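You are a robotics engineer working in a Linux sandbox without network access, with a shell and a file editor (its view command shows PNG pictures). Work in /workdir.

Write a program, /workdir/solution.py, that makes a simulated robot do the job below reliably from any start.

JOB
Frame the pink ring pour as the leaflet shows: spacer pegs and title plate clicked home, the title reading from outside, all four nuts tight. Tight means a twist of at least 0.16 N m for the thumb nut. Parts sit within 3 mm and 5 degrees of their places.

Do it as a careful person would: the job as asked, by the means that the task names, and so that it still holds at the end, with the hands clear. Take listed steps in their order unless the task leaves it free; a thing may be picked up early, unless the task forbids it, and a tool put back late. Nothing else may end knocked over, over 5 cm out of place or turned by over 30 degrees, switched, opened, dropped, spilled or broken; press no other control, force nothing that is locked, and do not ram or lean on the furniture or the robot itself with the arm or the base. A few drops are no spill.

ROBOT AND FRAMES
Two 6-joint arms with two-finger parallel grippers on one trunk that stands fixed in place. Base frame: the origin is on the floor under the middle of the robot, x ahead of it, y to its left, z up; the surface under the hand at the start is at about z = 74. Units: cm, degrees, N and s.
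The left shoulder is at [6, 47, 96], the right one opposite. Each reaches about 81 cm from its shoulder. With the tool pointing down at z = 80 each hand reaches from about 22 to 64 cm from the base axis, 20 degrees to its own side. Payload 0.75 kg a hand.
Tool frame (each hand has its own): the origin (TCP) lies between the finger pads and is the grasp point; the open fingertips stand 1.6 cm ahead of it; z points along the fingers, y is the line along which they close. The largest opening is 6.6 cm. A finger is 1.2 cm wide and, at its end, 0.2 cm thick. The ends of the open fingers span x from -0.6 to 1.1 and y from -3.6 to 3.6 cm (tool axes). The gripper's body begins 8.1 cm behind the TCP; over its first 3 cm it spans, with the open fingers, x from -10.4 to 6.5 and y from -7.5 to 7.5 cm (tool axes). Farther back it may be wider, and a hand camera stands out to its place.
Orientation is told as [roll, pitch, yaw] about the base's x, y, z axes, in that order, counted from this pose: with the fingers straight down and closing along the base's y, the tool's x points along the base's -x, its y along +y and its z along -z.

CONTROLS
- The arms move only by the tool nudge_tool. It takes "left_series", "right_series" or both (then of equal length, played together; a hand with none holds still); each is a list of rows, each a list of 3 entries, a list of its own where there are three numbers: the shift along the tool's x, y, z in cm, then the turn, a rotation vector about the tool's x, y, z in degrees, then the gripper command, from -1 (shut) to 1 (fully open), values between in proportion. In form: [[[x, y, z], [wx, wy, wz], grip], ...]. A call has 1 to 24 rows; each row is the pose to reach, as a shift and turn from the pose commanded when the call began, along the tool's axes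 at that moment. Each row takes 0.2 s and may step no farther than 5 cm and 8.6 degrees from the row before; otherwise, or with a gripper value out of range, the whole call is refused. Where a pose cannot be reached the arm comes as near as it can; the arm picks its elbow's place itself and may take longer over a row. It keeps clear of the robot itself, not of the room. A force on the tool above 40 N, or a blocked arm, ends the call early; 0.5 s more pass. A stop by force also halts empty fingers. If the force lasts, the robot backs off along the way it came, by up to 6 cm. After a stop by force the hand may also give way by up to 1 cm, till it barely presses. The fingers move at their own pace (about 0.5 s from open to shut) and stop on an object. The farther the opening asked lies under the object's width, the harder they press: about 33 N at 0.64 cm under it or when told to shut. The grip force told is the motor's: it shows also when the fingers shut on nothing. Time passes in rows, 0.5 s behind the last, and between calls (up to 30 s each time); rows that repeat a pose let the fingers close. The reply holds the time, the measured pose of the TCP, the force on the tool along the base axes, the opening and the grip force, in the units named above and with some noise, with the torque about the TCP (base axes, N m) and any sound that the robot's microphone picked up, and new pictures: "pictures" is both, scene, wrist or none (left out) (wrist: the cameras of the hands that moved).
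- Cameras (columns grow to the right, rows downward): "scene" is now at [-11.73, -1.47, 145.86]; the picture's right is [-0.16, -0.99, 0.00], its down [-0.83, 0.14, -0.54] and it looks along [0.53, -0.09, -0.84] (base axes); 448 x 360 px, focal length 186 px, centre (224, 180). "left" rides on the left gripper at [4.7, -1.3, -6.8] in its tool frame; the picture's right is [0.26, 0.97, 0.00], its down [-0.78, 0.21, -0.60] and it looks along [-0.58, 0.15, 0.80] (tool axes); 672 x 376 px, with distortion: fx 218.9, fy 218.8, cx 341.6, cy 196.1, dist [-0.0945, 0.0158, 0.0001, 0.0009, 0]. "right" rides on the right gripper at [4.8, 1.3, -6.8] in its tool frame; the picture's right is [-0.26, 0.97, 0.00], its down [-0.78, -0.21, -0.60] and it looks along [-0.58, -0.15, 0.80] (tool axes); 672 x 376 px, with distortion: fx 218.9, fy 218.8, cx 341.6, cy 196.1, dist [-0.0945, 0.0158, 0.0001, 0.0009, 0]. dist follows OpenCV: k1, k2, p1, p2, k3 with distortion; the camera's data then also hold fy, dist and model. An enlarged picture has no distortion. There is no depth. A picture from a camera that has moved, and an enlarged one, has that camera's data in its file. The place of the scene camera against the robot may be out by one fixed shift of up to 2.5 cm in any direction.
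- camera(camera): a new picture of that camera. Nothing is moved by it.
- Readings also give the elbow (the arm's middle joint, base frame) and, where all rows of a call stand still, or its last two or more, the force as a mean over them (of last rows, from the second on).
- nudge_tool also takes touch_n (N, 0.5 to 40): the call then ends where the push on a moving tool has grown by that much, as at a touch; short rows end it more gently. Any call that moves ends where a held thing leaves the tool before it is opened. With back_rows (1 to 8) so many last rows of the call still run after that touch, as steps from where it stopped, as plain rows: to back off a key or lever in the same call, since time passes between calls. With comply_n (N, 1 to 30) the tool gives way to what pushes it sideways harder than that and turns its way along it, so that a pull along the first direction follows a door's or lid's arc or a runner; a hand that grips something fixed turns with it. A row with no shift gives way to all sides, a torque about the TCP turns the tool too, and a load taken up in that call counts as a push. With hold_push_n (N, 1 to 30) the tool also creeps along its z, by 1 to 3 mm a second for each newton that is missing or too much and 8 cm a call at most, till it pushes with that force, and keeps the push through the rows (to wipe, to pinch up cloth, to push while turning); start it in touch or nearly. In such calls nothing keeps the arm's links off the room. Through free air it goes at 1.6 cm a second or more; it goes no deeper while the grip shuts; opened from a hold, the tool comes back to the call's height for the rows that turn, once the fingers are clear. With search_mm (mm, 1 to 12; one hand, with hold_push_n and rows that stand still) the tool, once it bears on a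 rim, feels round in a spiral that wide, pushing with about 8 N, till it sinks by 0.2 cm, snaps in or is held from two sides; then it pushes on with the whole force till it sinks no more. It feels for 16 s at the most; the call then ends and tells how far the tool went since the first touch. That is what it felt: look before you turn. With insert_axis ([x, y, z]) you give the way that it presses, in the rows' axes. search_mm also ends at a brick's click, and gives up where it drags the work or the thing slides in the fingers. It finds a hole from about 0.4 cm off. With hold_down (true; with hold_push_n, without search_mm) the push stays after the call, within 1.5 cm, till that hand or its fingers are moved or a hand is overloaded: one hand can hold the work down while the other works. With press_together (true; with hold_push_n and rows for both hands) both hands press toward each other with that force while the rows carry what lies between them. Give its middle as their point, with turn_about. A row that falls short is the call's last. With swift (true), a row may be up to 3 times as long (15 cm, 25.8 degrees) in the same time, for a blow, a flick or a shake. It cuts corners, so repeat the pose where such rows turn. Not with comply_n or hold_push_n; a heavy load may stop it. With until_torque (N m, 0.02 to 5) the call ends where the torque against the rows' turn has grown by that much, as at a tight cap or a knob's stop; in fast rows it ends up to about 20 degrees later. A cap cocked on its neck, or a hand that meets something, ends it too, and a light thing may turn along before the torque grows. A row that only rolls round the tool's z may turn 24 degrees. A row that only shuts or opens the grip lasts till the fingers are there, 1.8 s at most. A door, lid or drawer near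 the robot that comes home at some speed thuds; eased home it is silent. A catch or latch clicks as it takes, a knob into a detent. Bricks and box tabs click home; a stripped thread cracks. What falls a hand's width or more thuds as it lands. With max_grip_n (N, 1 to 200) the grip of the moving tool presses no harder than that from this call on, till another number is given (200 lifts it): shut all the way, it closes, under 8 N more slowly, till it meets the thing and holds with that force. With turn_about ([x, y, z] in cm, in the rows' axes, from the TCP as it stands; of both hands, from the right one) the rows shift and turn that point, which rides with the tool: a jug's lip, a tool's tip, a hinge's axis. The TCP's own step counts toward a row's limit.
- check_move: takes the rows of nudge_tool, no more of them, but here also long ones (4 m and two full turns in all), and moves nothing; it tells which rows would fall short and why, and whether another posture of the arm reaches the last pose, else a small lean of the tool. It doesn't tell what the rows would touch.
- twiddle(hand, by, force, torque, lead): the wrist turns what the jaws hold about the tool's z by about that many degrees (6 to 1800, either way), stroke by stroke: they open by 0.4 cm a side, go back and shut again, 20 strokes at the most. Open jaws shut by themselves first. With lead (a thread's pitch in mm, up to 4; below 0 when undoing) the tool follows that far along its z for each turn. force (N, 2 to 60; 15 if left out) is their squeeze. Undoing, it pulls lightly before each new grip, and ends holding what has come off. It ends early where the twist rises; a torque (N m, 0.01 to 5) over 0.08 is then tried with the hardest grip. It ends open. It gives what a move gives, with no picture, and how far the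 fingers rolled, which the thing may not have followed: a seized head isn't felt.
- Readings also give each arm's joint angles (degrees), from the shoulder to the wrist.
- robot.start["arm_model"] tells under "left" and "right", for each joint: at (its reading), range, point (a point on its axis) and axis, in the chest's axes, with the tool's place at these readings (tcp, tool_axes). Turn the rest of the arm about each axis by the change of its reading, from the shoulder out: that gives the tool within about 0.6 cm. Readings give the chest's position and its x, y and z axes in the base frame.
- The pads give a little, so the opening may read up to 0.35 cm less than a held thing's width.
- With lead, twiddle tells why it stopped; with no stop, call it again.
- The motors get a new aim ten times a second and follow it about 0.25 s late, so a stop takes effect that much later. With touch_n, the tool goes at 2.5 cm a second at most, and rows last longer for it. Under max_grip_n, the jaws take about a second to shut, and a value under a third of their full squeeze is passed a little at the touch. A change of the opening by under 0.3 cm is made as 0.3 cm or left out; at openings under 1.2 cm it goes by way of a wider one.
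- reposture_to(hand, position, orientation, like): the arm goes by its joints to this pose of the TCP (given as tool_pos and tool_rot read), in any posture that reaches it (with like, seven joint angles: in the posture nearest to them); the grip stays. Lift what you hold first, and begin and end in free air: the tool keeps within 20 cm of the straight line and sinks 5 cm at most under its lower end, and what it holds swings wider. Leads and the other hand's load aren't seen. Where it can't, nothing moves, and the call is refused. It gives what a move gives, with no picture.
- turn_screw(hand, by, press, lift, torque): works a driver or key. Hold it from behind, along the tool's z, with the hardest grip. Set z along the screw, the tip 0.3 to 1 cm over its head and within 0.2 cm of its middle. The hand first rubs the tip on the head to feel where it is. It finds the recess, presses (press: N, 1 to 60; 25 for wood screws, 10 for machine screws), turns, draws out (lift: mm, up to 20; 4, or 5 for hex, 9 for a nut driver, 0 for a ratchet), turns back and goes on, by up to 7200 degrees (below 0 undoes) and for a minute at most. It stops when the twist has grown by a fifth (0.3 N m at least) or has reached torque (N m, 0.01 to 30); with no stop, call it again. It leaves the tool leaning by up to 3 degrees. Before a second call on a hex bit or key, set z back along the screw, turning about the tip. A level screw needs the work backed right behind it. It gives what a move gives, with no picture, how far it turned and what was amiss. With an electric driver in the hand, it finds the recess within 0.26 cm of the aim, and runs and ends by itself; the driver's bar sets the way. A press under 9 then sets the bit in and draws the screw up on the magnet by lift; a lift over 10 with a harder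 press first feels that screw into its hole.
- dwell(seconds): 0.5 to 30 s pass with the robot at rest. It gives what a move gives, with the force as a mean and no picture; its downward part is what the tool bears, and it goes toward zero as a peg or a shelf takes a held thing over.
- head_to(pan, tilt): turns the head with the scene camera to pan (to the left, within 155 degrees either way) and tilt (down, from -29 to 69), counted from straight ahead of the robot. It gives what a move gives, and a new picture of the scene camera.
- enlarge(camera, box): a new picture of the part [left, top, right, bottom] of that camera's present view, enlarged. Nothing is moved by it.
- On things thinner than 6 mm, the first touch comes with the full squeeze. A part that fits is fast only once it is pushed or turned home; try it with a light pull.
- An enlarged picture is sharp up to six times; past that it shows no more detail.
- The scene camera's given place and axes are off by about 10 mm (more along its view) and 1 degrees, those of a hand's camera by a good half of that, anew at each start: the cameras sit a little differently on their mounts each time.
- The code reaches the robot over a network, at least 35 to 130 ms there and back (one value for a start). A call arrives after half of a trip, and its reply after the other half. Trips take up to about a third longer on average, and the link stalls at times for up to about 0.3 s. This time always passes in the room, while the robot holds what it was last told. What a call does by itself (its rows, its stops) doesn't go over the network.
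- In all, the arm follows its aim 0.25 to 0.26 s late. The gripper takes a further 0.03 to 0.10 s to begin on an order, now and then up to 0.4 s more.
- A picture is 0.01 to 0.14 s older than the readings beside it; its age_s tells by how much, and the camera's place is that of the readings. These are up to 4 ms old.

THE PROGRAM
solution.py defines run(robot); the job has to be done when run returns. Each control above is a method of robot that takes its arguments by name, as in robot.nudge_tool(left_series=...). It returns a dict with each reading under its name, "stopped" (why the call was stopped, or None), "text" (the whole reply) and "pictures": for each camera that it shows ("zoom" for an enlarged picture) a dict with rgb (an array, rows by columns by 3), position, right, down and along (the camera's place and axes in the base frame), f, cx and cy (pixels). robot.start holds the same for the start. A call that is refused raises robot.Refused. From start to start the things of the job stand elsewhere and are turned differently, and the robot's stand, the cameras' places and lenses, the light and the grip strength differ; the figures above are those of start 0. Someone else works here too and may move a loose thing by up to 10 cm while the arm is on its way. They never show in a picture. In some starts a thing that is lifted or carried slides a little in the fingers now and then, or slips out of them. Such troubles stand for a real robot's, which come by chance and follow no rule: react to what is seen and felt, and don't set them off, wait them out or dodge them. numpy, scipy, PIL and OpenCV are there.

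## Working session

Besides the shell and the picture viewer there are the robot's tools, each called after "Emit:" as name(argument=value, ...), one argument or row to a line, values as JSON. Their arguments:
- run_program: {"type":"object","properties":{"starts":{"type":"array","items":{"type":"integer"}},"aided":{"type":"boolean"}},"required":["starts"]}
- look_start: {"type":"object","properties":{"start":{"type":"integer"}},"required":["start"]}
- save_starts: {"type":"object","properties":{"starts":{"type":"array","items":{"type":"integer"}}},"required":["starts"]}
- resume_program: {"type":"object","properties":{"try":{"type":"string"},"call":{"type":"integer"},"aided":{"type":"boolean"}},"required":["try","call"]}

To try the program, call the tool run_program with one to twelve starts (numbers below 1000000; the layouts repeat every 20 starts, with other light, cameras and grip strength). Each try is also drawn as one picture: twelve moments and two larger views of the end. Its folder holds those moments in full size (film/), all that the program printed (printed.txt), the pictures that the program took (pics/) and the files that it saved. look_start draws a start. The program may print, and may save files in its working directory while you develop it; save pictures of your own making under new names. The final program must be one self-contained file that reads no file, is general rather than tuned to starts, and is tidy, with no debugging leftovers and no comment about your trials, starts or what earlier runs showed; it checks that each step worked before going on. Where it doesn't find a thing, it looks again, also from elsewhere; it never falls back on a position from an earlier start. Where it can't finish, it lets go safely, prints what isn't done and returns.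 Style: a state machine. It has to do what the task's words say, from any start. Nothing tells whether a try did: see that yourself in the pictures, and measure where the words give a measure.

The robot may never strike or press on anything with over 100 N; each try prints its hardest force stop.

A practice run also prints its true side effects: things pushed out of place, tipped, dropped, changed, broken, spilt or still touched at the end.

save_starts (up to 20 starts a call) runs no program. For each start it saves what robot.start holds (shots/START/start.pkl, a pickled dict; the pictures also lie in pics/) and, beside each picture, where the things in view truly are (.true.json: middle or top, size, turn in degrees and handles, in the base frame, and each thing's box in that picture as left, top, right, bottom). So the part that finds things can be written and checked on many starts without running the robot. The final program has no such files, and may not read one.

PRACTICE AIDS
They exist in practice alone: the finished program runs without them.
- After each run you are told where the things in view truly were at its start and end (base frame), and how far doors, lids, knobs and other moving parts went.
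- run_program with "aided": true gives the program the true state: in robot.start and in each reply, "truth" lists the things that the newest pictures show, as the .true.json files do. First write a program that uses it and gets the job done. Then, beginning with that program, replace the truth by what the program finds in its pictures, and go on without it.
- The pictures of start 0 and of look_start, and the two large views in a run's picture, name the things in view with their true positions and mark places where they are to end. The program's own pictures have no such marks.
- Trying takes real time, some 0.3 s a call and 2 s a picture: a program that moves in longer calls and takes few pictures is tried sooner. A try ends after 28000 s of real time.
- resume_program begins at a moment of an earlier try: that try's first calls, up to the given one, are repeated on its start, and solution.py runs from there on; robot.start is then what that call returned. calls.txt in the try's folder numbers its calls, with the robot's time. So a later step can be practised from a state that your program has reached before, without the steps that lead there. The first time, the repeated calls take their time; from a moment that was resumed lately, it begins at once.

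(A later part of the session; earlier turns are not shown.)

```bash
cd /workdir; cat src/h_hands.py
```

```text
# ---------------------------------------------------------------------------- taking and setting down

CARRY_HEIGHT = 85.5


class Way:
    """How an arm takes a thing and where it brings it: a tool pose, and the pose of the thing at the end."""

    def __init__(self, cost, arm, thing, width, pick, target):
        self.cost, self.arm, self.thing, self.width, self.pick, self.target = cost, arm, thing, width, pick, target


def cheapest(ways):
    return min(filter(None, ways), key=lambda way: way.cost, default=None)


class Hands:
    """The skills that all parts need: choosing a grip, taking a part, and bringing it over its place.

    One hand works at a time. `arm` is that one, `thing` what it holds, and `held` that thing's pose in the tool.
    `failures` are tool poses at which something went wrong, so that the next try is made in another way.
    """

    def __init__(self, arms, bench):
        self.arms, self.bench, self.arm = arms, bench, arms[0]
        self.thing, self.held, self.failures = None, None, []

    # choosing

    def doubt(self, T):
        """A cost for the failures at or near a tool pose."""
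        tip = T @ shift(*TIP)
        return sum(1 + 3 * (angle_between(T, F) < 35) for F in self.failures if distance(tip, F @ shift(*TIP)) < 2.5)

    @contextmanager
    def trying(self, T):
        """Count a setback in what follows as a failure at this tool pose."""
        self.failures.append(T)
        yield
        self.failures.pop()

    def costs(self, arm, tools, width, thing):
        """The cost of each of some tool poses: awkward joints, and fingers close to other things."""
        costs, spare = np.array([arm.strain(T) for T in tools]), thing.kind.spare
        usable = np.flatnonzero(costs < np.inf)
        if len(usable):
            hand = np.r_[hand_points(width + spare), hand_points(width)[:12]]
            points = np.array([apply(tools[i], hand) for i in usable])
            gap = least_gap(points, self.bench.obstacles(thing), spare - 0.3)
            floor = least_gap(points, self.bench.ground(), 0.3)
            crowding = 12 * (spare - 0.3 - gap) ** 2 + 8 * (0.3 - floor)
            costs[usable] += np.where((gap < -0.15) | (floor < -0.05), np.inf, crowding)
            costs[usable] += [self.doubt(tools[i]) for i in usable]
        return costs

    def way(self, arm, thing, place, holds):
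        """The best way for this arm to bring a thing to a place (None: only to take it), if there is one."""
        kind, best = thing.kind, None
        for own_cost, width, hold in sorted(holds, key=lambda hold: hold[0]):
            limit = best.cost if best else np.inf
            if own_cost > limit:
                break
            picks = [thing.pose @ spin @ hold for spin in kind.turns]
            costs = self.costs(arm, picks, width, thing) + [angle_between(arm.goal, T) / 200 for T in picks]
            cost, pick, target = own_cost + costs.min(), picks[costs.argmin()], None
            if place is not None and cost < limit:
                costs = self.costs(arm, [shift(z=0.2) @ place @ spin @ hold for spin in kind.turns], width, thing)
                cost, target = cost + costs.min(), place @ kind.turns[costs.argmin()] @ hold @ inverse(pick) @ thing.pose
            if cost < limit:
                best = Way(cost, arm, thing, width, pick, target)
        return best

    def best_way(self, thing, place, holds):
        return cheapest(self.way(arm, thing, place, holds) for arm in self.arms)

    def best_spot(self, thing, place=None):
        """Where to put a thing down so that it is out of the way, and easily brought to a place from there."""
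        kind, best = thing.kind, (np.inf, None)
        first = self.best_way(thing, None, kind.holds)
        if first is None:
            return best
        arms = [first.arm] + ([] if place is None else [min(self.arms, key=lambda arm: arm.stretch(place @ holding(UP)))])

        def bother(T):
            return sum(np.hypot(*(T[:3, 3] - arm.shoulder)[:2]) ** 4 for arm in arms) / 50 ** 4 + distance(T, thing.pose) / 40

        for tried, spot in enumerate(sorted(self.bench.free_spots(thing), key=bother)[:40]):
            if tried >= 24 // len(kind.turns) + 2 and best[0] < 8:
                break
            there = self.best_way(thing, spot, kind.holds)
            onward = there and self.best_way(Thing(kind, spot), place, kind.mounting)
            if onward and max(there.cost, onward.cost) < best[0]:
                best = max(there.cost, onward.cost), spot
        return best

    def best_toppling(self, thing):
        """The pose in which to let go of a fallen thing so that it rights itself, or None."""
        spots = sorted(self.bench.free_spots(thing), key=lambda T: distance(T, thing.pose))
        places = [spot @ T for spot in spots[:1] + spots[len(spots) // 5::len(spots) // 3 + 1] for T in thing.kind.toppling]
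        ways = [(self.best_way(thing, place, thing.kind.rolling), place) for place in places]
        return min(((way.cost, place) for way, place in ways if way), key=lambda pair: pair[0], default=(0, None))[1]

    # looking

    def use(self, arm):
        """Get the other arm out of the way."""
        self.arm = arm
        for other in self.arms:
            if other is not arm:
                other.park()

    def go(self, goal, height=CARRY_HEIGHT):
        self.arm.travel(goal, height if distance(self.arm.goal, goal) > 4 else 0, rest=3)

    def look_from(self, point, away, arms=None):
        """Bring a hand's camera to see a point, with the tool `away` from it."""
        options = []
        for arm in arms or self.arms:
            outward = heading(point - arm.shoulder)
            for tilt in (0, 12, 24, 36):
                for spin in range(-90, 91, 30):
                    R = lean(outward, tilt) @ rot_z(outward + spin) @ TOOL_DOWN
                    T = pose(R, point - away * R[:, 2])
                    options.append((arm.strain(T) + tilt / 12 + self.doubt(T) + 2 * (arm is not self.arm), arm, T))
        cost, arm, T = min(options, key=lambda option: option[0])
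        if cost == np.inf:
            raise Setback("no hand can look there")
        self.use(arm)
        self.go(T)
        return arm.look()

    def view(self, wide, thing):
        if not thing.kind.small:
            return [wide]
        return [wide, self.arm.look_closer(wide, thing.pose[:3, 3], thing.kind.size + 1.5)]

    # taking

    def fetch(self, thing, place, holds):
        """Take a thing so that it can be brought to a place. Gives its pose there, or None if no hand can do that."""
        way = self.best_way(thing, place, holds)
        for looks in range(3):
            if way is None:
                break
            self.use(way.arm)
            self.arm.set_opening(min(way.width + thing.kind.spare + 1, WIDEST))
            with self.trying(way.pick):
                self.go(way.pick @ shift(z=-6))
                fit = examine(thing, self.view(self.arm.look(), thing), self.bench.screens(thing))
                if fit.quality < SURE:
                    raise Setback(f"the {thing.kind.name} is not where it was seen")
            thing.pose = fit.pose
            before, way = way, self.best_way(thing, place, holds)
            if way and way.arm is before.arm and (looks == 2 or angle_between(before.pick, way.pick) < 20):
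                self.arm.set_opening(way.width + thing.kind.spare)
                if angle_between(before.pick, way.pick) > 8:
                    self.go(way.pick @ shift(z=-4))
                self.grasp(way.pick, way.width, thing.kind.name)
                self.lift(thing, inverse(self.arm.tool()) @ thing.pose, shift(z=2) @ way.pick)
                return way.target
        return None

    def reach_round(self, goal, name):
        self.arm.move(goal @ shift(z=-1.7), 1.2, rest=2)
        if self.arm.line_up(goal, axis=-goal[:3, 2], tolerance=0.12, spin_tolerance=2) > 0.45:
            raise Setback(f"the fingers do not get down round the {name}")

    def shut_on(self, width, name):
        self.arm.open_to(0)
        if abs(self.arm.width - width + 0.12) > 0.3:
            raise Setback(f"the fingers missed the {name}")

    def grasp(self, goal, width, name):
        with self.trying(goal):
            self.reach_round(goal, name)
            self.shut_on(width, name)

    def lift(self, thing, held, goal):
        self.thing, self.held = thing, held
        self.bench.loose.remove(thing)
        self.arm.move(goal, 0.9)

    def check_hold(self, view):
        """See how the thing sits in the fingers. Tells whether it could be seen there."""
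        thing, kind = self.thing, self.thing.kind
        fit = Fit(view[-1:] if kind.small else view, kind.shape, thing.pose, kind.held, (12, 8, 5, 3, 3))
        if fit.quality < 0.65:
            fit = max(fit, examine(thing, view, (), 3 * np.array(kind.held)), key=lambda fit: fit.quality)
        if fit.quality >= 0.5:
            thing.pose, self.held = fit.pose, inverse(view[0].tool) @ fit.pose
        return fit.quality >= 0.5

    # bringing

    def carry(self, target, height):
        """Carry the thing to a height over its target. Gives the hand's view of it."""
        clear = CARRY_HEIGHT + (2.5 if self.thing.kind is PAINTINGS else 0)
        self.go(shift(z=height) @ target @ inverse(self.held), clear)
        self.thing.pose = self.arm.tool() @ self.held
        return self.view(self.arm.look(), self.thing)

    def hover(self, place, height):
        """Carry the thing to above a place on the frame, and measure both afresh. Gives the true target and the view."""
        bench = self.bench
        for _ in range(2):
            expected = bench.back
            view = self.carry(expected @ place, height)
            overhead = bench.locate(self.arm, view[0], [self.thing.solid()])
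            if near(expected, bench.back, 1.5, 5):
                break
        if not self.check_hold(view if self.thing.kind.small else view + overhead):
            raise Setback(f"the {self.thing.kind.name} is not to be seen in the fingers")
        return bench.seen_back @ place, view

    def height_over(self, target):
        """How far the fingertips are above where they will be when the thing is at its target."""
        return apply(self.arm.tool(), TIP)[2] - apply(target @ inverse(self.held), TIP)[2]

    def bring(self, target, height, step=0.5):
        """Move the held thing to a height over its target."""
        self.arm.move(shift(z=height) @ target @ inverse(self.held), step, rest=2)

    def line_up(self, target, height, point=(0, 0, 0), spin_tolerance=1.5):
        """Ease the held thing down to a height over its target, with one point of it right over its place."""
        self.bring(target, max(self.height_over(target) - 0.35, height + 0.3))
        self.arm.line_up(shift(z=height) @ target @ inverse(self.held), apply(self.held, point),
                         spin_tolerance=spin_tolerance)

    def feel_down(self, target, until, rubbing):
        """Lower the held thing to a height over its target, and rub it about where it catches. Gives its height."""
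        arm, height, stuck = self.arm, self.height_over(target), 0
        while height > until and stuck < 3:
            if rubbing or stuck:
                arm.rub(0.35 + 0.15 * stuck, 0.35)
            else:
                arm.move(shift(z=-0.5) @ arm.goal, 0.2, rest=1)
            before, height = height, self.height_over(target)
            stuck = stuck + 1 if height > before - 0.17 else 0
        return height

    def let_go(self):
        arm, spare = self.arm, self.thing.kind.spare
        self.thing = None
        if arm.brace.any():
            arm.push(np.zeros(3), rest=0)
        arm.open_to(arm.width + spare + 0.1)
        arm.withdraw()

    def set_down(self, target):
        thing = self.thing
        self.check_hold(self.carry(target, 1.4))
        self.line_up(target, 0.25, spin_tolerance=5)
        self.bring(target, -0.3, 0.25)
        self.let_go()
        thing.pose = target
        self.bench.loose.append(thing)

    def put_down(self):
        """Set the held thing on the nearest free spot that its present hold allows."""
        thing, arm = self.thing, self.arm
        for spot in sorted(self.bench.free_spots(thing), key=lambda T: distance(T, arm.goal) + 9 * arm.stretch(T @ holding(UP))):
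            targets = [spot @ spin for spin in thing.kind.turns]
            costs = self.costs(arm, [shift(z=0.2) @ T @ inverse(self.held) for T in targets], arm.width, thing)
            if costs.min() < 5:
                return self.set_down(targets[costs.argmin()])
        raise Setback(f"there is no room for the {thing.kind.name}")
```

```bash
cd /workdir; cat src/a_geometry.py src/b_vision.py
```

```text
"""Frame the pink ring pour as the leaflet shows.

Lengths are in cm and angles in degrees. Poses are 4 x 4 matrices in the base frame.
"""
import re
from contextlib import contextmanager

import cv2
import numpy as np
from scipy.optimize import least_squares
from scipy.spatial import ConvexHull
from scipy.spatial.transform import Rotation


class Setback(Exception):
    """A step did not work out. The state machine lets go, looks again and retries."""


# ---------------------------------------------------------------------------- geometry

UP = np.array([0.0, 0.0, 1.0])
TOOL_DOWN = np.diag([-1.0, 1.0, -1.0])


def pose(R=None, p=(0, 0, 0)):
    T = np.eye(4)
    T[:3, 3] = p
    if R is not None:
        T[:3, :3] = R
    return T


def shift(x=0.0, y=0.0, z=0.0):
    return pose(None, (x, y, z))


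def inverse(T):
    return pose(T[:3, :3].T, -T[:3, :3].T @ T[:3, 3])


def apply(T, points):
    return np.asarray(points, float) @ T[:3, :3].T + T[:3, 3]


def unit(v):
    return v / np.maximum(np.linalg.norm(v, axis=-1, keepdims=True), 1e-9)


def turn(vector):
    return Rotation.from_rotvec(np.array(vector, float), degrees=True).as_matrix()


def turn_of(T):
    return Rotation.from_matrix(T[:3, :3]).as_rotvec(degrees=True)


def twist(x):
    """The pose made of a shift x[:3] and a rotation vector x[3:]."""
    return pose(turn(x[3:]), x[:3])


def twist_of(T):
    return np.r_[T[:3, 3], turn_of(T)]


def rot_y(angle):
    c, s = np.cos(np.radians(angle)), np.sin(np.radians(angle))
    return np.array([[c, 0, s], [0, 1, 0], [-s, 0, c]])


def rot_z(angle):
    c, s = np.cos(np.radians(angle)), np.sin(np.radians(angle))
    return np.array([[c, -s, 0], [s, c, 0], [0, 0, 1]])


def heading(v):
    return np.degrees(np.arctan2(v[1], v[0]))


def yaw_of(T):
    return heading(T[:3, 0])


def tilt_of(T):
    return np.degrees(np.arccos(np.clip(T[2, 2], -1, 1)))


def wrap(angle, period=360):
    return (angle + period / 2) % period - period / 2


def flat(x, y, z, yaw=0.0):
    return pose(rot_z(yaw), (x, y, z))


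def levelled(T, z):
    return flat(T[0, 3], T[1, 3], z, yaw_of(T))


def lean(azimuth, angle):
    """The rotation that swings a downward direction by `angle` toward `azimuth`."""
    return turn(rot_z(azimuth) @ [0, -angle, 0])


def distance(A, B):
    """How far apart two poses are, seen from above."""
    return float(np.hypot(*(A[:2, 3] - B[:2, 3])))


def angle_between(A, B):
    return np.degrees(np.arccos(np.clip(((A[:3, :3] * B[:3, :3]).sum() - 1) / 2, -1, 1)))


def near(A, B, length, angle):
    return distance(A, B) < length and angle_between(A, B) < angle


def between(A, B, share):
    return pose(A[:3, :3] @ turn(share * turn_of(inverse(A) @ B)), A[:3, 3] + share * (B[:3, 3] - A[:3, 3]))


# ---------------------------------------------------------------------------- pictures and outline fitting

DARK, LIGHT, WARM, BLUISH = (-0.6, -0.6, -0.6), (0.6, 0.6, 0.6), (0.7, 0, -0.7), (0, 0, 1)


class Picture:
    """A picture with its lens model, the camera's pose, and the solids that hide part of the view."""

    def __init__(self, data):
        self.rgb = data["rgb"]
        self.smooth = cv2.GaussianBlur(self.rgb.astype(np.float32), (0, 0), 0.7)
        self.focal = np.array([data["f"], data.get("fy", data["f"])])
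        self.centre = np.array([data["cx"], data["cy"]]) - 0.5
        self.lens = data.get("dist", np.zeros(5))
        U, _, V = np.linalg.svd(np.stack([data["right"], data["down"], data["along"]], 1))
        self.told = pose(U @ V, data["position"])
        self.camera = self.told
        self.blockers = []

    def _distort(self, x):
        k1, k2, p1, p2 = self.lens[:4]
        a, b = x[..., :1], x[..., 1:]
        r2 = np.minimum(a * a + b * b, 4.5)
        skew = np.concatenate([2 * p1 * a * b + p2 * (r2 + 2 * a * a), p1 * (r2 + 2 * b * b) + 2 * p2 * a * b], -1)
        return (x * (1 + k1 * r2 + k2 * r2 * r2) + skew) * self.focal + self.centre

    def pixels(self, points):
        local = apply(inverse(self.camera), points)
        return self._distort(local[..., :2] / np.maximum(local[..., 2:], 0.1))

    def rays(self, pixels):
        pixels = np.asarray(pixels, float)
        x = (pixels - self.centre) / self.focal
        for _ in range(12):
            x = x + (pixels - self._distort(x)) / self.focal
        return unit(np.concatenate([x, np.ones_like(x[..., :1])], -1)) @ self.camera[:3, :3].T

    def on_level(self, pixels, z):
        """Where the rays through these pixels meet the height z."""
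        rays, eye = self.rays(pixels), self.camera[:3, 3]
        return eye + rays * (z - eye[2]) / rays[..., 2:]

    def shows(self, points, margin=3):
        local, pixels = apply(inverse(self.camera), points), self.pixels(points)
        ahead = (local[..., 2] > 1) & (np.hypot(local[..., 0], local[..., 1]) < 2.1 * local[..., 2])
        size = np.array(self.rgb.shape[1::-1])
        return ahead & ((pixels > margin) & (pixels < size - 1 - margin)).all(-1)

    def unblocked(self, points, others=(), margin=0.08):
        free = self.shows(points)
        for solids, T in list(self.blockers) + list(others):
            local, eye = apply(inverse(T), points), apply(inverse(T), self.camera[:3, 3])
            for solid in solids:
                free &= ~solid.hides(local, eye, margin)
        return free

    def sample(self, pixels, image=None):
        grid = pixels.astype(np.float32).reshape(-1, pixels.shape[-2], 2)
        image = self.smooth if image is None else image
        values = cv2.remap(image, grid[..., 0], grid[..., 1], cv2.INTER_LINEAR, borderMode=cv2.BORDER_REPLICATE)
        return values.reshape(*pixels.shape[:-1], -1)

    def colours(self, points):
        return self.sample(self.pixels(points))


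def outside(excess):
    """The signed distance to a solid, from how far a point lies beyond each pair of its faces."""
    return np.linalg.norm(np.maximum(excess, 0), axis=-1) + np.minimum(excess.max(-1), 0)


def least_gap(points, solids, limit=3.0):
    """For each set of points (last but one axis), its distance to the nearest of some posed shapes."""
    least = np.full(points.shape[:-2], limit)
    cloud = points.reshape(-1, 3)
    middle = (cloud.min(0) + cloud.max(0)) / 2
    radius = np.linalg.norm(cloud - middle, axis=1).max()
    for shape, T in solids:
        close = [solid for solid in shape if solid.gap(apply(inverse(T), middle)) < radius + limit]
        local = apply(inverse(T), points) if close else None
        for solid in close:
            least = np.minimum(least, solid.gap(local).min(-1))
    return least


class Box:
    """A block. `edges` gives rows of point, direction and whether the point is on the silhouette."""

    def __init__(self, low, high, tone=None, step=0.5, creases=True):
        self.low, self.high = np.array(low, float), np.array(high, float)
        self.middle, self.tone, self.step, self.creases = (self.low + self.high) / 2, tone, step, creases

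    def edges(self, eye):
        rows = [np.zeros((0, 7))]
        faces = [((lo, e < lo), (hi, e > hi)) for lo, hi, e in zip(self.low, self.high, eye)]
        for a in range(3):
            b, c = (a + 1) % 3, (a + 2) % 3
            length = self.high[a] - self.low[a]
            n = max(2, int(length / self.step + 0.3))
            for at_b, seen_b in faces[b]:
                for at_c, seen_c in faces[c]:
                    if seen_b != seen_c or (seen_b and self.creases):
                        row = np.zeros((n, 7))
                        row[:, a] = self.low[a] + (np.arange(n) + 0.5) / n * length
                        row[:, [b, c, 3 + a, 6]] = at_b, at_c, 1, seen_b != seen_c
                        rows.append(row)
        return np.concatenate(rows)

    def hides(self, points, eye, margin=-0.02):
        way = eye - points
        way = np.where(abs(way) < 1e-9, 1e-9, way)
        a, b = (self.low - margin - points) / way, (self.high + margin - points) / way
        return np.maximum(np.minimum(a, b).max(1), 0) < np.minimum(np.maximum(a, b).min(1), 1)

    def gap(self, points):
        return outside(abs(points - self.middle) - (self.high - self.low) / 2)

    def placed(self, T):
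        """This block, shifted and turned by quarter turns."""
        corners = apply(T, [self.low, self.high])
        return Box(corners.min(0), corners.max(0), self.tone, self.step, self.creases)


class Cone:
    """An upright cylinder or blunt cone; with equal heights, a circle drawn on a face."""

    def __init__(self, xy, heights, radii, tone=None, count=24, rims=(True, True), step=0.25):
        self.foot = np.array([*xy, 0.0])
        self.heights, self.radii = np.broadcast_to(heights, 2), np.broadcast_to(radii, 2)
        self.middle, self.tone, self.rims, self.step = self.foot + UP * self.heights.mean(), tone, rims, step
        self.length = self.heights[1] - self.heights[0]
        self.slope = (self.radii[1] - self.radii[0]) / self.length if self.length else 0.0
        angles = (np.arange(count) + 0.5) * 2 * np.pi / count
        self.spokes = np.stack([np.cos(angles), np.sin(angles), 0 * angles], 1)

    def edges(self, eye):
        eye, solid = eye - self.foot, self.length > 0
        radius_at_eye = self.radii[0] + self.slope * (eye[2] - self.heights[0])
        front = (self.spokes @ eye > radius_at_eye) & solid
        caps = (eye[2] < self.heights[0], eye[2] > self.heights[1])
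        rows = [np.zeros((0, 7))]
        for end in (0, 1)[0 if solid else 1:]:
            if self.rims[end]:
                rim = self.foot + self.spokes * self.radii[end] + UP * self.heights[end]
                rows.append(np.column_stack([rim, np.cross(UP, self.spokes), front != caps[end]])[front | caps[end]])
        away = np.hypot(eye[0], eye[1])
        if solid and self.step and away > abs(radius_at_eye):
            n = max(2, int(self.length / self.step + 0.3))
            for sign in (-1, 1):
                angle = np.arctan2(eye[1], eye[0]) + sign * np.arccos(radius_at_eye / away)
                a, b = self.foot + np.outer(self.radii, [np.cos(angle), np.sin(angle), 0]) + np.outer(self.heights, UP)
                line = a + (np.arange(n)[:, None] + 0.5) / n * (b - a)
                rows.append(np.column_stack([line, np.tile(unit(b - a), (n, 1)), np.ones(n)]))
        return np.concatenate(rows)

    def hides(self, points, eye, margin=-0.025):
        hit = np.zeros(len(points), bool)
        if self.length <= 0:
            return hit
        way, points = eye - points, points - self.foot
        rise = np.where(abs(way[:, 2]) < 1e-9, 1e-9, way[:, 2])
        a, b = (self.heights[0] - margin - points[:, 2]) / rise, (self.heights[1] + margin - points[:, 2]) / rise
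        first, last = np.maximum(np.minimum(a, b), 0), np.minimum(np.maximum(a, b), 1)
        radius, growth = self.radii[0] + margin + self.slope * (points[:, 2] - self.heights[0]), self.slope * rise
        square = (way[:, :2] ** 2).sum(1) - growth ** 2
        nearest = (radius * growth - (points[:, :2] * way[:, :2]).sum(1)) / np.where(abs(square) < 1e-9, 1e-9, square)
        for t in (first, last, np.clip(nearest, first, last)):
            hit |= np.linalg.norm(points[:, :2] + t[:, None] * way[:, :2], axis=1) < radius + growth * t
        return hit & (first < last)

    def gap(self, points):
        x, y, z = np.moveaxis(points - self.middle, -1, 0)
        radius = self.radii.mean() + self.slope * np.clip(z, -self.length / 2, self.length / 2)
        return outside(np.stack([np.hypot(x, y) - radius, abs(z) - self.length / 2], -1))

    def placed(self, T):
        return Cone(apply(T, self.foot)[:2], self.heights + T[2, 3], self.radii, self.tone, len(self.spokes),
                    self.rims, self.step)


class Hull:
    """A convex solid that only hides other things."""

    def __init__(self, corners):
        self.planes = np.unique(ConvexHull(corners).equations.round(6), axis=0)

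    def hides(self, points, eye, margin=0.0):
        outside = points @ self.planes[:, :3].T + self.planes[:, 3] - margin
        rate = (eye - points) @ self.planes[:, :3].T
        rate = np.where(abs(rate) < 1e-9, 1e-9, rate)
        t = -outside / rate
        return np.maximum(np.where(rate < 0, t, -9).max(1), 0) < np.minimum(np.where(rate > 0, t, 9).min(1), 1)


class Outline:
    """The visible edge points of a shape in one picture, with their inward normals in pixels."""

    def __init__(self, picture, shape, T, others=()):
        eye = apply(inverse(T), picture.camera[:3, 3])
        rows = [solid.edges(eye) for solid in shape]
        owner = np.concatenate([np.full(len(r), i) for i, r in enumerate(rows)])
        rows = np.concatenate(rows)
        self.kept = picture.unblocked(apply(T, rows[:, :3]), others)
        for i, solid in enumerate(shape):
            self.kept &= ~solid.hides(rows[:, :3], eye) | (owner == i)
        rows, self.owner = rows[self.kept], owner[self.kept]
        self.picture, self.points = picture, rows[:, :3]
        self.pixels = picture.pixels(apply(T, self.points))
        self.along = unit(picture.pixels(apply(T, self.points + 0.01 * rows[:, 3:6])) - self.pixels)
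        normals = self.along[:, ::-1] * [-1, 1]
        middles = np.array([solid.middle for solid in shape])[self.owner]
        inward = picture.pixels(apply(T, self.points + 0.01 * unit(middles - self.points))) - self.pixels
        self.normals = normals * np.where((normals * inward).sum(1) < 0, -1, 1)[:, None]
        self.tones = np.array([solid.tone or (0, 0, 0) for solid in shape])[self.owner] * rows[:, 6:]

    def strength(self, steps):
        """How strong colour steps are, with little credit for those that go against a solid's tone."""
        return np.linalg.norm(steps, axis=-1) * np.where((steps * self.tones[:, None]).sum(-1) < 0, 0.1, 1)

    def seek(self, reach):
        """Find, within `reach` pixels of each point, the edge that it belongs to."""
        offsets = np.arange(-reach - 2, reach + 2.1, 0.5)
        line = self.pixels[:, None] + offsets[None, :, None] * self.normals[:, None]
        values = sum(self.picture.sample(line + k * self.along[:, None]) for k in (-0.7, 0, 0.7)) / 3
        offsets, step = offsets[2:-2], self.strength(values[:, 3:-1] - values[:, 1:-3])
        inner = step[:, 1:-1]
        peaks = (inner >= step[:, :-2]) & (inner > step[:, 2:])
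        score = peaks * np.sqrt(np.minimum(inner, 30)) * np.exp(-0.5 * (offsets[1:-1] / (0.7 * reach)) ** 2)
        best, each = score.argmax(1) + 1, np.arange(len(score))
        a, b, c = step[each, best - 1], step[each, best], step[each, best + 1]
        found = offsets[best] + np.clip(0.25 * (a - c) / np.minimum(a - 2 * b + c, -1e-6), -0.3, 0.3)
        self.found = self.pixels + found[:, None] * self.normals
        self.weights = np.where(score.max(1) > 0, np.clip((b - 2) / 5, 0, 1), 0)

    def misses(self, T):
        return ((self.picture.pixels(apply(T, self.points)) - self.found) * self.normals).sum(1)


class Fit:
    """The pose of a shape that best matches the edges in some pictures.

    `freedom` tells how far the pose may stray from the guess: three shifts and three turns in its own axes.
    `quality` is the share of the visible outline that lies on an edge.
    """

    def __init__(self, pictures, shape, guess, freedom, reaches=(8, 5, 3, 2, 2), others=()):
        stiffness, x = np.diag(1 / np.array(freedom, float) ** 2), np.zeros(6)
        self.pose, self.quality, self.count, self.outlines = guess, 0.0, 0, []
        for reach in reaches:
            outlines = [Outline(picture, shape, guess @ twist(x), others) for picture in pictures]
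            outlines = [outline for outline in outlines if len(outline.points)]
            if sum(len(outline.points) for outline in outlines) < 8:
                return
            for outline in outlines:
                outline.seek(reach)
            trust = np.concatenate([outline.weights for outline in outlines])

            def misses(change):
                T = guess @ twist(change)
                return np.concatenate([outline.misses(T) for outline in outlines])

            miss = misses(x)
            slopes = np.stack([(misses(x + 1e-3 * axis) - miss) / 1e-3 for axis in np.eye(6)], 1)
            for _ in range(5):
                weights = trust / (1 + (miss / (0.3 * reach)) ** 2) ** 2
                normal = slopes.T @ (slopes * weights[:, None]) + stiffness
                step = -np.linalg.solve(normal, slopes.T @ (weights * miss) + stiffness @ x)
                x, miss = x + step, miss + slopes @ step
        self.pose, self.outlines, self.spread = guess @ twist(x), outlines, np.linalg.inv(normal)
        self.matched = (abs(miss) < 1.2) & (trust > 0.3)
        self.owner = np.concatenate([outline.owner for outline in outlines])
        self.quality, self.count = self.matched.mean(), len(miss)


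def slide_to_edges(picture, shape, guess, reach, others=(), keep_level=True):
    """Shift a guess by up to `reach` pixels to where its outline covers the strongest edges."""
    outline = Outline(picture, shape, guess, others)
    if len(outline.points) < 8:
        return guess
    stride = max(2.0, reach / 32)
    image = cv2.GaussianBlur(picture.smooth, (0, 0), 0.75 * stride)
    steps = np.arange(-reach, reach + 1, stride)
    offsets = np.stack(np.meshgrid(steps, steps), -1).reshape(-1, 2)
    places = outline.pixels[:, None] + offsets[None]
    slopes = sum(picture.sample(places, cv2.Sobel(image, -1, 1 - k, k) / 8) * outline.normals[:, None, k:k + 1]
                 for k in (0, 1))
    offset = offsets[np.minimum(outline.strength(slopes), 6).mean(0).argmax()]
    middle = apply(guess, outline.points.mean(0))
    goal = picture.pixels(middle) + offset
    if keep_level:
        return shift(*(picture.on_level(goal, middle[2]) - middle)) @ guess
    eye = picture.camera[:3, 3]
    swing = turn(np.degrees(np.cross(unit(middle - eye), picture.rays(goal))))
    return pose(swing, eye - swing @ eye) @ guess
```

```bash
cd /workdir; cat src/c_arm.py src/d_shapes.py
```

```text
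# ---------------------------------------------------------------------------- arms

LIMITS = np.array([[-170, 170], [-100, 67], [21, 174], [-170, 170], [-100, 122], [-170, 170]])
FRICTION = np.array([0.21, 0.72, 0.33, 0.08, 0.08, 0.18])
STIFFNESS = np.array([350.0, 370, 350, 90, 100, 90])  # N cm for each degree
UPPER_ARM, FOREARM, HAND = np.array([6.0, 0, 30]), 30.0, 20.0
MOUNTS = {"left": twist([4.755, -1.262, -6.769, -31.163, -23.97, 72.403]),
          "right": twist([4.755, 1.244, -6.756, -25.679, -33.346, 100.768])}
WIDEST = 6.6
TIP = np.array([0.25, 0.0, 1.6])
FINGER = np.array([(x, y, z) for z, xs, ys in ((1.65, (-0.3, 0.85), (0, 0.2)), (-4.0, (-2.5, 2.5), (0.5, 2.5)),
                                                (-5.5, (-2.9, 2.9), (0.65, 2.8)), (-7.3, (-2.1, 2.1), (0.7, 2.8)))
                   for x in xs for y in ys])
SLIDE = Box((-2.1, -7.6, -10.2), (2.1, 7.6, -7.3))
HOUSING = Box((-10.5, -3.5, -24), (7, 3.5, -6.5))
MOTOR = np.array([(-10.4, 0, -10.3), (-10.4, 0, -16.3)])  # the second point: with the hand drawn back


def hand_solids(width):
    return [Hull((FINGER + [0, width / 2, 0]) * [1, side, 1]) for side in (-1, 1)] + [SLIDE]


def hand_points(width):
    """Points on the hand's surface: its fingers, their slide, the camera and the motor."""
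    points = []
    for z in (1.6, 1.1, 0.5, -0.2, -1, -1.8, -2.6, -3.3, -4):
        share = (1.65 - z) / 5.65
        for x in np.linspace(-0.3 - 2.2 * share, 0.85 + 1.65 * share, 3 + int(4 * share)):
            points += [(x, side * (width / 2 + y), z) for side in (-1, 1) for y in (0.5 * share, 0.2 + 2.3 * share)]
    for xs, ys, z in (((-2.1, 0, 2.1), np.linspace(-7.6, 7.6, 13), -7.3), ((4, 5.2, 6.5), np.linspace(-3, 3, 6), -6.5),
                      ((-10.4, -8, -6), (-2, 0, 2), -10.3)):
        points += [(x, y, z) for x in xs for y in ys]
    return np.array(points)


def holding(point, spin=0.0, tilt=0.0):
    """The tool pose that has its fingertips round a point, leaning about the line along which they close."""
    R = rot_z(spin) @ rot_y(-tilt) @ TOOL_DOWN
    return pose(R, point - R @ TIP)


class Arm:
    """One arm, moved in true poses: its joints' zero errors, sag and friction are made up for."""

    def __init__(self, robot, name):
        self.robot, self.name, self.side = robot, name, 1 if name == "right" else -1
        self.shoulder = np.array([6.0, -47.0 * self.side, 96.0])
        self.offsets, self.mount = np.zeros(6), MOUNTS[name]
        self.play, self.trim, self.brace = np.zeros((3, 6))
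        self.grip, self.aim, self.synced, self.heard = 1.0, None, False, []
        self._read(robot.start)
        self.goal = self.tool()

    # kinematics

    def _chain(self, q):
        swing = rot_z(self.side * q[0])
        elbow = self.shoulder + swing @ rot_y(q[1]) @ UPPER_ARM
        forearm = swing @ rot_y(q[1] + q[2])
        roll = forearm @ rot_z(self.side * q[3])
        return elbow, elbow + FOREARM * forearm[:, 2], forearm, roll, roll @ rot_y(q[4]) @ rot_z(self.side * q[5])

    def forward(self, q):
        _, wrist, _, _, R = self._chain(q)
        return pose(R, wrist + HAND * R[:, 2])

    def backward(self, T, flipped=False):
        """The joints for a tool pose. Beyond its reach the arm points at the pose, stretched out."""
        wrist = T[:3, 3] - HAND * T[:3, 2] - self.shoulder
        upper, crook = np.linalg.norm(UPPER_ARM), np.arctan2(UPPER_ARM[0], UPPER_ARM[2])
        bend = np.arccos(np.clip((wrist @ wrist - upper ** 2 - FOREARM ** 2) / (2 * upper * FOREARM), -1, 1))
        lift = (np.arctan2(np.hypot(wrist[0], wrist[1]), wrist[2]) - crook
                - np.arctan2(FOREARM * np.sin(bend), upper + FOREARM * np.cos(bend)))
        lift, elbow = np.degrees([lift, bend + crook])
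        M, f = (rot_z(heading(wrist)) @ rot_y(lift + elbow)).T @ T[:3, :3], -1 if flipped else 1
        return np.array([self.side * heading(wrist), lift, elbow, self.side * heading(f * M[:2, 2]),
                         f * tilt_of(M), self.side * heading([-f * M[2, 0], f * M[2, 1]])])

    def joints_for(self, T):
        return self.backward(T) - self.offsets

    def slack(self, T):
        """How many degrees the joint nearest its limit has left at a true pose; below 0 it is out of reach."""
        true = self.backward(T)
        q = true - self.offsets
        x, _, z = apply(T, MOTOR).min(0)
        off_body = 8 * min(T[0, 3] - 10 * T[0, 2] - 24, max(x - 21, z - 87.5))
        return min((q - LIMITS[:, 0]).min(), (LIMITS[:, 1] - q).min(), true[2] - LIMITS[2, 0], q[4] - 12, off_body)

    def strain(self, T):
        """How awkward a pose is for this arm."""
        slack = self.slack(T)
        return np.inf if slack < 4 else max(25 - slack, 0) / 10 + (self.backward(T)[5] / 120) ** 2

    def stretch(self, T):
        """A cost for working far from the shoulder."""
        return max(np.hypot(*(T[:3, 3] - HAND * T[:3, 2] - self.shoulder)[:2]) - 52, 0) / 4

    def _sag(self, q):
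        elbow, wrist, forearm, roll, R = self._chain(q)

        def load(arm, axis):
            return np.cross(arm, -UP) @ axis / 30

        pitch, hand, camera = forearm[:, 1], 10 * R[:, 2], 5 * R[:, 0]
        return np.array([0, 0.54 + load(0.9 * (elbow - self.shoulder), pitch),
                         0.2 + load(0.45 * (wrist - elbow) + 0.5 * hand, pitch),
                         load(1.4 * hand - 0.3 * camera, self.side * forearm[:, 2]),
                         load(0.4 * hand - 0.5 * camera, roll[:, 1]) - 0.06, load(0.5 * camera, self.side * R[:, 2])])

    # readings

    def _read(self, reply):
        name = self.name
        R = Rotation.from_euler("xyz", reply[name + "_tool_rot"], degrees=True).as_matrix() @ TOOL_DOWN
        self.joints = self.backward(pose(R, reply[name + "_tool_pos"]))
        self.width, self.force = reply[name + "_width"], np.array(reply[name + "_contact_force"])
        self.stopped, self.text = reply.get("stopped"), reply.get("text", "")
        self.heard += re.findall(r"heard: (.*)", self.text)

    def call(self, control, **arguments):
        reply = getattr(self.robot, control)(**arguments)
        self._read(reply)
        return reply

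    def tool(self):
        return self.forward(self.joints + self.offsets)

    def place_camera(self, picture):
        """Give a picture of this hand its true camera pose, and the fingers that stand in its view."""
        picture.joints = self.backward(picture.told @ inverse(MOUNTS[self.name]))
        picture.tool = self.forward(picture.joints + self.offsets)
        picture.camera = picture.tool @ self.mount
        picture.blockers = [(hand_solids(picture.width), picture.tool)]
        return picture

    def _picture(self, data):
        picture = Picture(data)
        picture.width = self.width
        return self.place_camera(picture)

    def look(self):
        return self._picture(self.robot.camera(camera=self.name)["pictures"][self.name])

    def look_closer(self, wide, point, size):
        """An enlarged picture that shows about `size` cm around a point of the present view `wide`."""
        rows, columns = wide.rgb.shape[:2]
        half = np.clip(size / 2 * wide.focal[0] / np.linalg.norm(point - wide.camera[:3, 3]), 32, rows / 2)
        half = np.array([half * 1.3, half])
        centre = np.clip(wide.pixels(point), half, [columns, rows] - half)
        box = [int(v) for v in np.r_[centre - half, centre + half]]
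        return self._picture(self.robot.enlarge(camera=self.name, box=box)["pictures"]["zoom"])

    # motion

    def _command(self, q):
        return self.forward(q - self._sag(q) + FRICTION * self.play + self.trim + self.brace)

    def resync(self):
        """In free air: give the motors an aim whose value is known, at the place where the arm is."""
        self.trim[:], self.brace[:], self.goal = 0, 0, self.tool()
        self.aim = self._command(self.joints)
        angles = Rotation.from_matrix(self.aim[:3, :3] @ TOOL_DOWN).as_euler("xyz", degrees=True)
        self.call("reposture_to", hand=self.name, position=self.aim[:3, 3].tolist(), orientation=angles.tolist(),
                  like=np.insert(self.joints, 2, 0).tolist())
        self.synced = True

    def lose_aim(self):
        """After a stop the robot aims at about the pose that it reads."""
        self.trim[:], self.play[:], self.brace[:] = 0, 0, 0
        self.goal, self.aim, self.synced = self.tool(), self.forward(self.joints), False

    def _check(self):
        if self.stopped or "out of reach" in self.text:
            self.lose_aim()
            raise Setback(f"the {self.name} arm was stopped: {self.stopped or 'out of reach'}")

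    def send(self, aims):
        """Play a list of commanded poses."""
        steps = []
        for aim in aims:
            last = steps[-1] if steps else self.aim
            change = twist_of(inverse(last) @ aim)
            n = int(max(np.linalg.norm(change[:3]) / 4.8, np.linalg.norm(change[3:]) / 8.3)) + 1
            steps += [between(last, aim, (i + 1) / n) for i in range(n)]
        for first in range(0, len(steps), 24):
            batch = steps[first:first + 24]
            changes = [twist_of(inverse(self.aim) @ aim) for aim in batch]
            rows = [[change[:3].tolist(), change[3:].tolist(), self.grip] for change in changes]
            self.call("nudge_tool", **{self.name + "_series": rows})
            self.aim = batch[-1]
            self._check()

    def follow(self, path, rest=0, wobbles=None):
        """Go through a list of true poses, one for each row, and stay at the last for `rest` more rows."""
        aims, before = [], self.joints_for(self.goal)
        for i, T in enumerate(path):
            q = self.joints_for(T)
            self.play = np.clip(self.play + (q - before) / 0.15, -1, 1)
            aims.append(self._command(q + wobbles[i] if wobbles else q))
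            before = q
        self.goal = path[-1]
        self.send(aims + aims[-1:] * rest)

    def line(self, goal, step=2.5, swing=6.0):
        change = twist_of(inverse(self.goal) @ goal)
        n = int(max(np.linalg.norm(change[:3]) / step, np.linalg.norm(change[3:]) / swing)) + 1
        return [between(self.goal, goal, (i + 1) / n) for i in range(n)]

    def move(self, goal, step=2.5, rest=0):
        """Go straight to a true pose."""
        self.follow(self.line(goal, step), rest)

    def _slopes(self, point):
        """How a point of the tool moves, in cm for each degree of each joint."""
        q = self.joints + self.offsets
        here = apply(self.forward(q), point)
        return np.stack([apply(self.forward(q + 0.1 * axis), point) - here for axis in np.eye(6)], 1) / 0.1

    def _steer(self, point, miss, spin):
        """Trim the aim against a miss of a point of the tool. It uses the wrist, which barely sticks."""
        slopes, change = self._slopes(point), np.zeros(6)
        error = self.joints_for(self.goal)[0] - self.joints[0]
        change[0] = error * (abs(error) > 0.25)
        change[3:5] = np.linalg.lstsq(slopes[:, 3:5], miss - slopes @ change, rcond=0.2)[0]
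        spin -= turn_of(self.forward(self.joints + self.offsets + change) @ inverse(self.tool()))[2]
        change[5] = self.side * spin / min(self.goal[2, 2], -0.5)
        self.play = np.where(abs(change) > 0.08, np.sign(change), self.play)
        self.trim = np.clip(self.trim + 0.8 * change, -2.5, 2.5)

    def line_up(self, goal, point=TIP, axis=UP, tolerance=0.06, spin_tolerance=1.5):
        """Come down an axis to a pose in small steps, steering a point of the tool. Tells how far above it ended.

        The arm never goes back up, so the friction in its big joints keeps its direction.
        """
        lift = (apply(self.goal, point) - apply(goal, point)) @ axis
        for _ in range(10):
            miss = apply(goal, point) - apply(self.tool(), point)
            above, spin = -miss @ axis, turn_of(goal @ inverse(self.tool()))[2]
            miss += above * axis
            on_line = np.linalg.norm(miss) < tolerance and abs(spin) < spin_tolerance
            if (on_line and above < 0.12) or lift < -0.8:
                break
            if above > 0.12:
                lift -= min(above, max(0.3, above / 2))
            if not on_line:
                self._steer(point, miss, spin)
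            self.follow([shift(*lift * axis) @ goal], rest=2)
        return (apply(self.tool(), point) - apply(goal, point)) @ axis

    def relax(self):
        """Aim the big joints at where they are, so that they do not creep on."""
        self.trim += self.joints_for(self.goal) - self.joints
        self.trim[:3], self.play[:3], self.goal = 0, 0, self.tool()
        self.follow([self.goal])

    def shift_by_wrist(self, point, miss):
        self._steer(point, miss, 0)
        self.follow([self.goal], rest=1)

    def rub(self, radius, sink):
        """Sink slowly while the wrist rubs the fingertips to and fro, along the lines of a seven-pointed star."""
        slopes = np.linalg.pinv(self._slopes(TIP)[:2, 3:5], 0.2)
        star = [np.zeros(2)] + [rot_z(154 * k)[:2, 0] * radius for k in range(7)] + [np.zeros(2)]
        offsets = [a + share * (b - a) for a, b in zip(star, star[1:]) for share in (0.4, 0.8, 1)]
        wobbles = [np.r_[0, 0, 0, slopes @ offset, 2 * radius * np.sin(np.pi * (i + 1) / 4)]
                   for i, offset in enumerate(offsets)]
        self.follow([shift(z=-sink * (i + 1) / 24) @ self.goal for i in range(24)], wobbles=wobbles)

    def wrist_roll(self):
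        return self.side * self.joints[5]

    def roll_to(self, angle, pace=23.0, **options):
        """Turn the hand about its own axis, toward an angle of the last joint. Tells whether the torque ended that."""
        angle = np.clip(angle - self.wrist_roll(), -24 * pace, 24 * pace)
        angles = np.linspace(0, angle, int(np.ceil(abs(angle) / pace - 1e-6)) + 1).tolist()[1:] or [0.0]
        self.call("nudge_tool", **{self.name + "_series": [[[0, 0, 0], [0, 0, a], self.grip] for a in angles]}, **options)
        self.aim, self.goal = (T @ flat(0, 0, 0, angles[-1]) for T in (self.aim, self.goal))
        if "torque" in (self.stopped or ""):
            self.lose_aim()
            return True
        self._check()
        return False

    def push(self, force, point=TIP, rest=2):
        """Wind the joints up so that a point of the tool pushes with a force (base axes) without tilting the hand."""
        before, after = self.brace, np.degrees(self._slopes(point)).T @ force / STIFFNESS
        aims, rows = [], int(abs(after - before).max() / 0.5) + 1
        for share in np.linspace(0, 1, rows + 1)[1:]:
            self.brace = before + share * (after - before)
            aims.append(self._command(self.joints_for(self.goal)))
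        self.send(aims + aims[-1:] * rest)

    def travel(self, goal, height, rest=0, step=3.5):
        """Rise to `height`, swing round the shoulder to above the goal, and come down to it."""
        start = self.goal
        top = max(height, min(start[2, 3], goal[2, 3]))
        a, b = (shift(z=max(top - T[2, 3], 0)) @ T for T in (start, goal))
        qa, qb = self.backward(a), self.backward(b)
        n = int(max(np.linalg.norm(a[:3, 3] - b[:3, 3]) / step, abs(qa - qb).max() / (2.1 * step))) + 2
        path = self.line(a, 0.8 * step)
        for share in np.linspace(0, 1, n + 1)[1:]:
            T = self.forward(qa + share * (qb - qa))
            T[2, 3] = max(T[2, 3], a[2, 3] + share * (b[2, 3] - a[2, 3]))
            path.append(T)
        n = int(np.linalg.norm(b[:3, 3] - goal[:3, 3]) / (0.7 * step)) + 1
        path += [between(b, goal, (i + 1) / n) for i in range(n)]
        self.trim[:] = 0
        self.follow(path, rest)

    def set_opening(self, width):
        """The fingers go to this opening during the next move."""
        self.grip = float(np.clip(2 * width / WIDEST - 1, -1, 1))

    def open_to(self, width):
        self.set_opening(width)
        self.send([self.aim] * 2)

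    def withdraw(self, way=5.5):
        """Draw the fingers straight back, into free air."""
        self.move(self.goal @ shift(z=-way), 1.2, rest=3)
        if not self.synced:
            self.resync()

    def park(self):
        goal = pose(rot_z(10 * self.side) @ TOOL_DOWN, self.shoulder + [20, 0, 6])
        if distance(self.goal, goal) > 1:
            self.travel(goal, 88, step=4.5)


# ---------------------------------------------------------------------------- the kit
# Origins: the frame back's top face, a peg's disc top, a nut's top, the plate's face, a rail's and the picture's foot.

BACK_HEIGHT, STUD_TOP, STUD_AT, GROMMET_AT, RAIL_HEIGHT = 1.1, 3.8, 9.8, 4.25, 2.8
CORNERS = np.array([(-1, -1), (-1, 1), (1, 1), (1, -1)])
SLAB = [Box((-11, -11, -0.88), (11, 11, 0), DARK, 0.4)]
STUDS = ([Cone(corner * STUD_AT, (0, 3.5), 0.285, BLUISH, 8, (False, False)) for corner in CORNERS]
         + [Cone(corner * STUD_AT, STUD_TOP, 0.2, None, 8) for corner in CORNERS])
GROMMETS = ([Cone(corner * GROMMET_AT, 0, 0.76, LIGHT, 16) for corner in CORNERS]
            + [Cone(corner * GROMMET_AT, 0, 0.37, DARK, 12) for corner in CORNERS])
BACK = SLAB + STUDS + GROMMETS
PEG = [Cone((0, 0), (-0.8, 0), 1.3, LIGHT, 40), Cone((0, 0), (0, 0.3), 0.7, None, 12, (True, False), 0),
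       Cone((0, 0), (0.3, 1.1), (0.7, 0.2), None, 14, (False, True), 0.2), Cone((0, 0), (-1.5, -0.8), 0.3, None, 14)]
NUT = [Cone((0, 0), (-1.2, -0.1), 0.99, WARM, 32, (True, False), 0.15), Cone((0, 0), 0, 0.935, None, 32),
       Cone((0, 0), 0, 0.333, DARK, 16)]
PLATE = [Box((-0.79, -2.9, -0.49), (0.79, 2.9, 0), WARM, 0.2)]
TITLE = np.array([[mark == "#" for mark in row] for row in (
    "########...##..###...##...#######.......#######....######...###....##..########.......###....######.",
    "##.....##..##..####..##..##.....#.......##....##.###....###.###....##..##....##......#.##........##.",
    "########...##..#..##.##..##...####......########.##......##.###....##..########........##.......##..",
    "##...###...##..#...####..##.....##......##.......###....###.###....##..##..###.........##......##...",
    "##.....##..##..#....###...########......##.........#######...#######...##....##......######...##....")], np.float32)
PAINTING = [Box((-7.6, -7.6, 0), (7.6, 7.6, 1.8), None, 0.4)]


def rail_shape(low, high):
    """A rail whose half laps lie between these heights."""
    return ([Box((-8.56, -1.2, 0), (8.56, 1.2, RAIL_HEIGHT), WARM, 0.4),
             Box((-11, -1.2, low), (-8.56, 1.2, high), WARM, 0.25), Box((8.56, -1.2, low), (11, 1.2, high), WARM, 0.25)]
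            + [Cone((end * STUD_AT, 0), high, 0.44, DARK, 12) for end in (-1, 1)])


LOWER_RAIL, UPPER_RAIL = rail_shape(0, 1.37), rail_shape(1.43, RAIL_HEIGHT)
PLATE_HOLES = [Cone((side * 1.8, 0), RAIL_HEIGHT, 0.3, DARK, 12) for side in (-1, 1)]


# The work board, about the middle of the frame's place on it: its top, the racks for the small parts, the bars
# that carry the picture, the table, and the room that the leaflet behind it takes up.
BOARD = [Box((-18.5, -38, -0.6), (15, 38, 0), None, 1.0, False)]
RACKS = [Box((-11.5, 14.3, 0), (-8.9, 32.7, 0.9), WARM), Box((-16.2, -2.6, 0), (-14.8, 2.6, 0.7), WARM)]
BARS = [Box((-4.2, y - 0.6, 0), (10, y + 0.6, 2.4), WARM) for y in (20.5, 26.5)]
TABLE = [Box((-20, -90, -5), (60, 90, -0.6))]
LEAFLET = [Box((17 + 0.7 * z, -45, z), (60, 45, z + 3)) for z in range(0, 24, 3)]


class Kind:
    """A sort of part: its looks, how it may lie, and how the fingers may hold it.

    `half` is half its length and width, `rest` the height of its origin when it stands on level ground, `turns`
    are the turns that leave it unchanged, and `tilts` the ways it may lean. Each hold is a cost, the width between
    the fingers and a tool pose in the part's axes; the fingers open `spare` wider than that. `mounting` are the
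    holds by which it can be put on the frame. `lying` and `held` are the freedoms of its fits. A part that can fall
    over has such poses in `fallen`; by the holds in `rolling` it is swung to a pose in `toppling`, and rights itself.
    """

    def __init__(self, name, shape, half, rest, turns, tilts, holds, spare, lying, held, mounting=None):
        self.name, self.shape, self.rest, self.spare = name, shape, rest, spare
        self.holds, self.mounting, self.lying, self.held = holds, mounting or holds, lying, held
        self.size, self.small = 2 * max(half) + 2.2, max(half) < 4
        xs, ys = (np.linspace(-h, h, 3 + int(h)) for h in half)
        self.footprint = np.array([(x, y, 0.3 - rest) for x in xs for y in ys])
        self.turns = [flat(0, 0, 0, angle) for angle in turns]
        self.tilts = [np.eye(4)] + list(tilts)
        self.fallen, self.rolling, self.toppling = [], [], []


def tipped(angle, step=30):
    return [pose(lean(azimuth, angle)) for azimuth in range(0, 360, step)]


def round_kind(name, shape, radius, rest, depth, tilt, toppling, fallen, mounting=None):
    holds = [((angle / 16) ** 2, 2 * radius, holding((0, 0, abs(angle) / 200 - depth), 0, angle))
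             for angle in range(-32, 33, 8)]
    kind = Kind(name, shape, (radius, radius), rest, range(0, 360, 15), tipped(tilt), holds, 1.1,
                (1, 1, 1, 15, 15, 0.1), (0.3, 0.3, 0.3, 5, 5, 0.1), mounting)
    kind.fallen = [shift(z=radius - rest) @ T @ shift(*-shape[0].middle) for angle in fallen for T in tipped(angle)]
    kind.rolling = [(0, 2 * radius, holding(shape[0].middle, 0, side * angle) @ shift(z=0.3))
                    for side in (-1, 1) for angle in range(45, 106, 10)]
    kind.toppling = [shift(z=0.45) @ T for T in tipped(toppling, 60)]
    return kind


def rail_kind(name, shape):
    holds = [(abs(tilt) / 10 + (abs(x) / 4.5) ** 2, 2.4, holding((x, 0, 1.75), 0, tilt))
             for x in (-6, -4.5, -2.5, 0, 2.5, 4.5, 6) for tilt in (-25, -12, 0, 12, 25)]
    return Kind(name, shape, (11, 1.2), 0, (0, 180), [], holds, 0.8,
                (1, 1, 0.03, 0.2, 0.2, 5), (0.3, 0.1, 0.15, 0.4, 1, 1))


def plate_hold(spin, tilt):
    """The fingertips stay above the plate's underside, so that they can push it home."""
    return holding((0, 0, 0.5 * np.sin(np.radians(abs(tilt))) - 0.47), spin, tilt)


NUT_GRIP = pose(TOOL_DOWN, (0, 0, 0.75))
PEGS = round_kind("spacer peg", PEG, 1.3, 1.5, 0.62, 33, 55, (90, 135))
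NUTS = round_kind("thumb nut", NUT, 1.0, 1.2, 0.85, 25, 35, (90,), [(0, 2.0, NUT_GRIP)])
PLATES = Kind("title plate", PLATE, (0.8, 2.9), 1.1, (0,), [pose(rot_y(roll)) for roll in (-55, -30, 30, 55)],
              [((tilt / 16) ** 2, 1.58, plate_hold(spin, tilt)) for spin in (-90, 90) for tilt in range(-32, 33, 8)]
              + [(1.5 + (tilt / 20) ** 2, 5.8, plate_hold(spin, tilt)) for spin in (0, 180) for tilt in range(-48, 49, 8)],
              0.8, (1, 1, 1, 15, 15, 10), (0.3, 0.3, 0.3, 5, 5, 3))
DRILLED_RAILS, LOWER_RAILS = rail_kind("drilled rail", LOWER_RAIL), rail_kind("lower rail", LOWER_RAIL)
UPPER_RAILS = rail_kind("upper rail", UPPER_RAIL)
PAINTINGS = Kind("picture", PAINTING, (7.6, 7.6), 0, (0,), [], [], WIDEST, (1, 1, 0.3, 2, 2, 3), (1, 1, 0.5, 4, 2, 3))


class Thing:
    def __init__(self, kind, T):
        self.kind, self.pose = kind, T

    def solid(self):
        return self.kind.shape, self.pose

    def has_fallen(self):
        return bool(self.kind.fallen) and tilt_of(self.pose) > 62


class Seat:
    """A place on the frame back for a part of some kind."""

    def __init__(self, kind, x, y, z, yaw=0):
        self.kind, self.pose = kind, flat(x, y, z, yaw)

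    def outward(self, way):
        return way * unit(self.pose[:3, 3] * [1, 1, 0])


PEG_SEATS = [Seat(PEGS, *corner * GROMMET_AT, 0.8) for corner in CORNERS[::-1]]
PAINTING_SEAT = Seat(PAINTINGS, 0, 0, 0.8)
LOWER_SEATS = [Seat(DRILLED_RAILS, -STUD_AT, 0, 0, 90), Seat(LOWER_RAILS, STUD_AT, 0, 0, 90)]
UPPER_SEATS = [Seat(UPPER_RAILS, 0, side * STUD_AT, 0) for side in (-1, 1)]
NUT_SEATS = [Seat(NUTS, *corner * STUD_AT, RAIL_HEIGHT + 1.2) for corner in CORNERS]
PLATE_SEAT = Seat(PLATES, -STUD_AT, 0, RAIL_HEIGHT + 0.5)
STEPS = [PEG_SEATS, [PAINTING_SEAT], LOWER_SEATS, UPPER_SEATS, NUT_SEATS, [PLATE_SEAT]]  # in the leaflet's order
SEATS = [seat for step in STEPS for seat in step]
```

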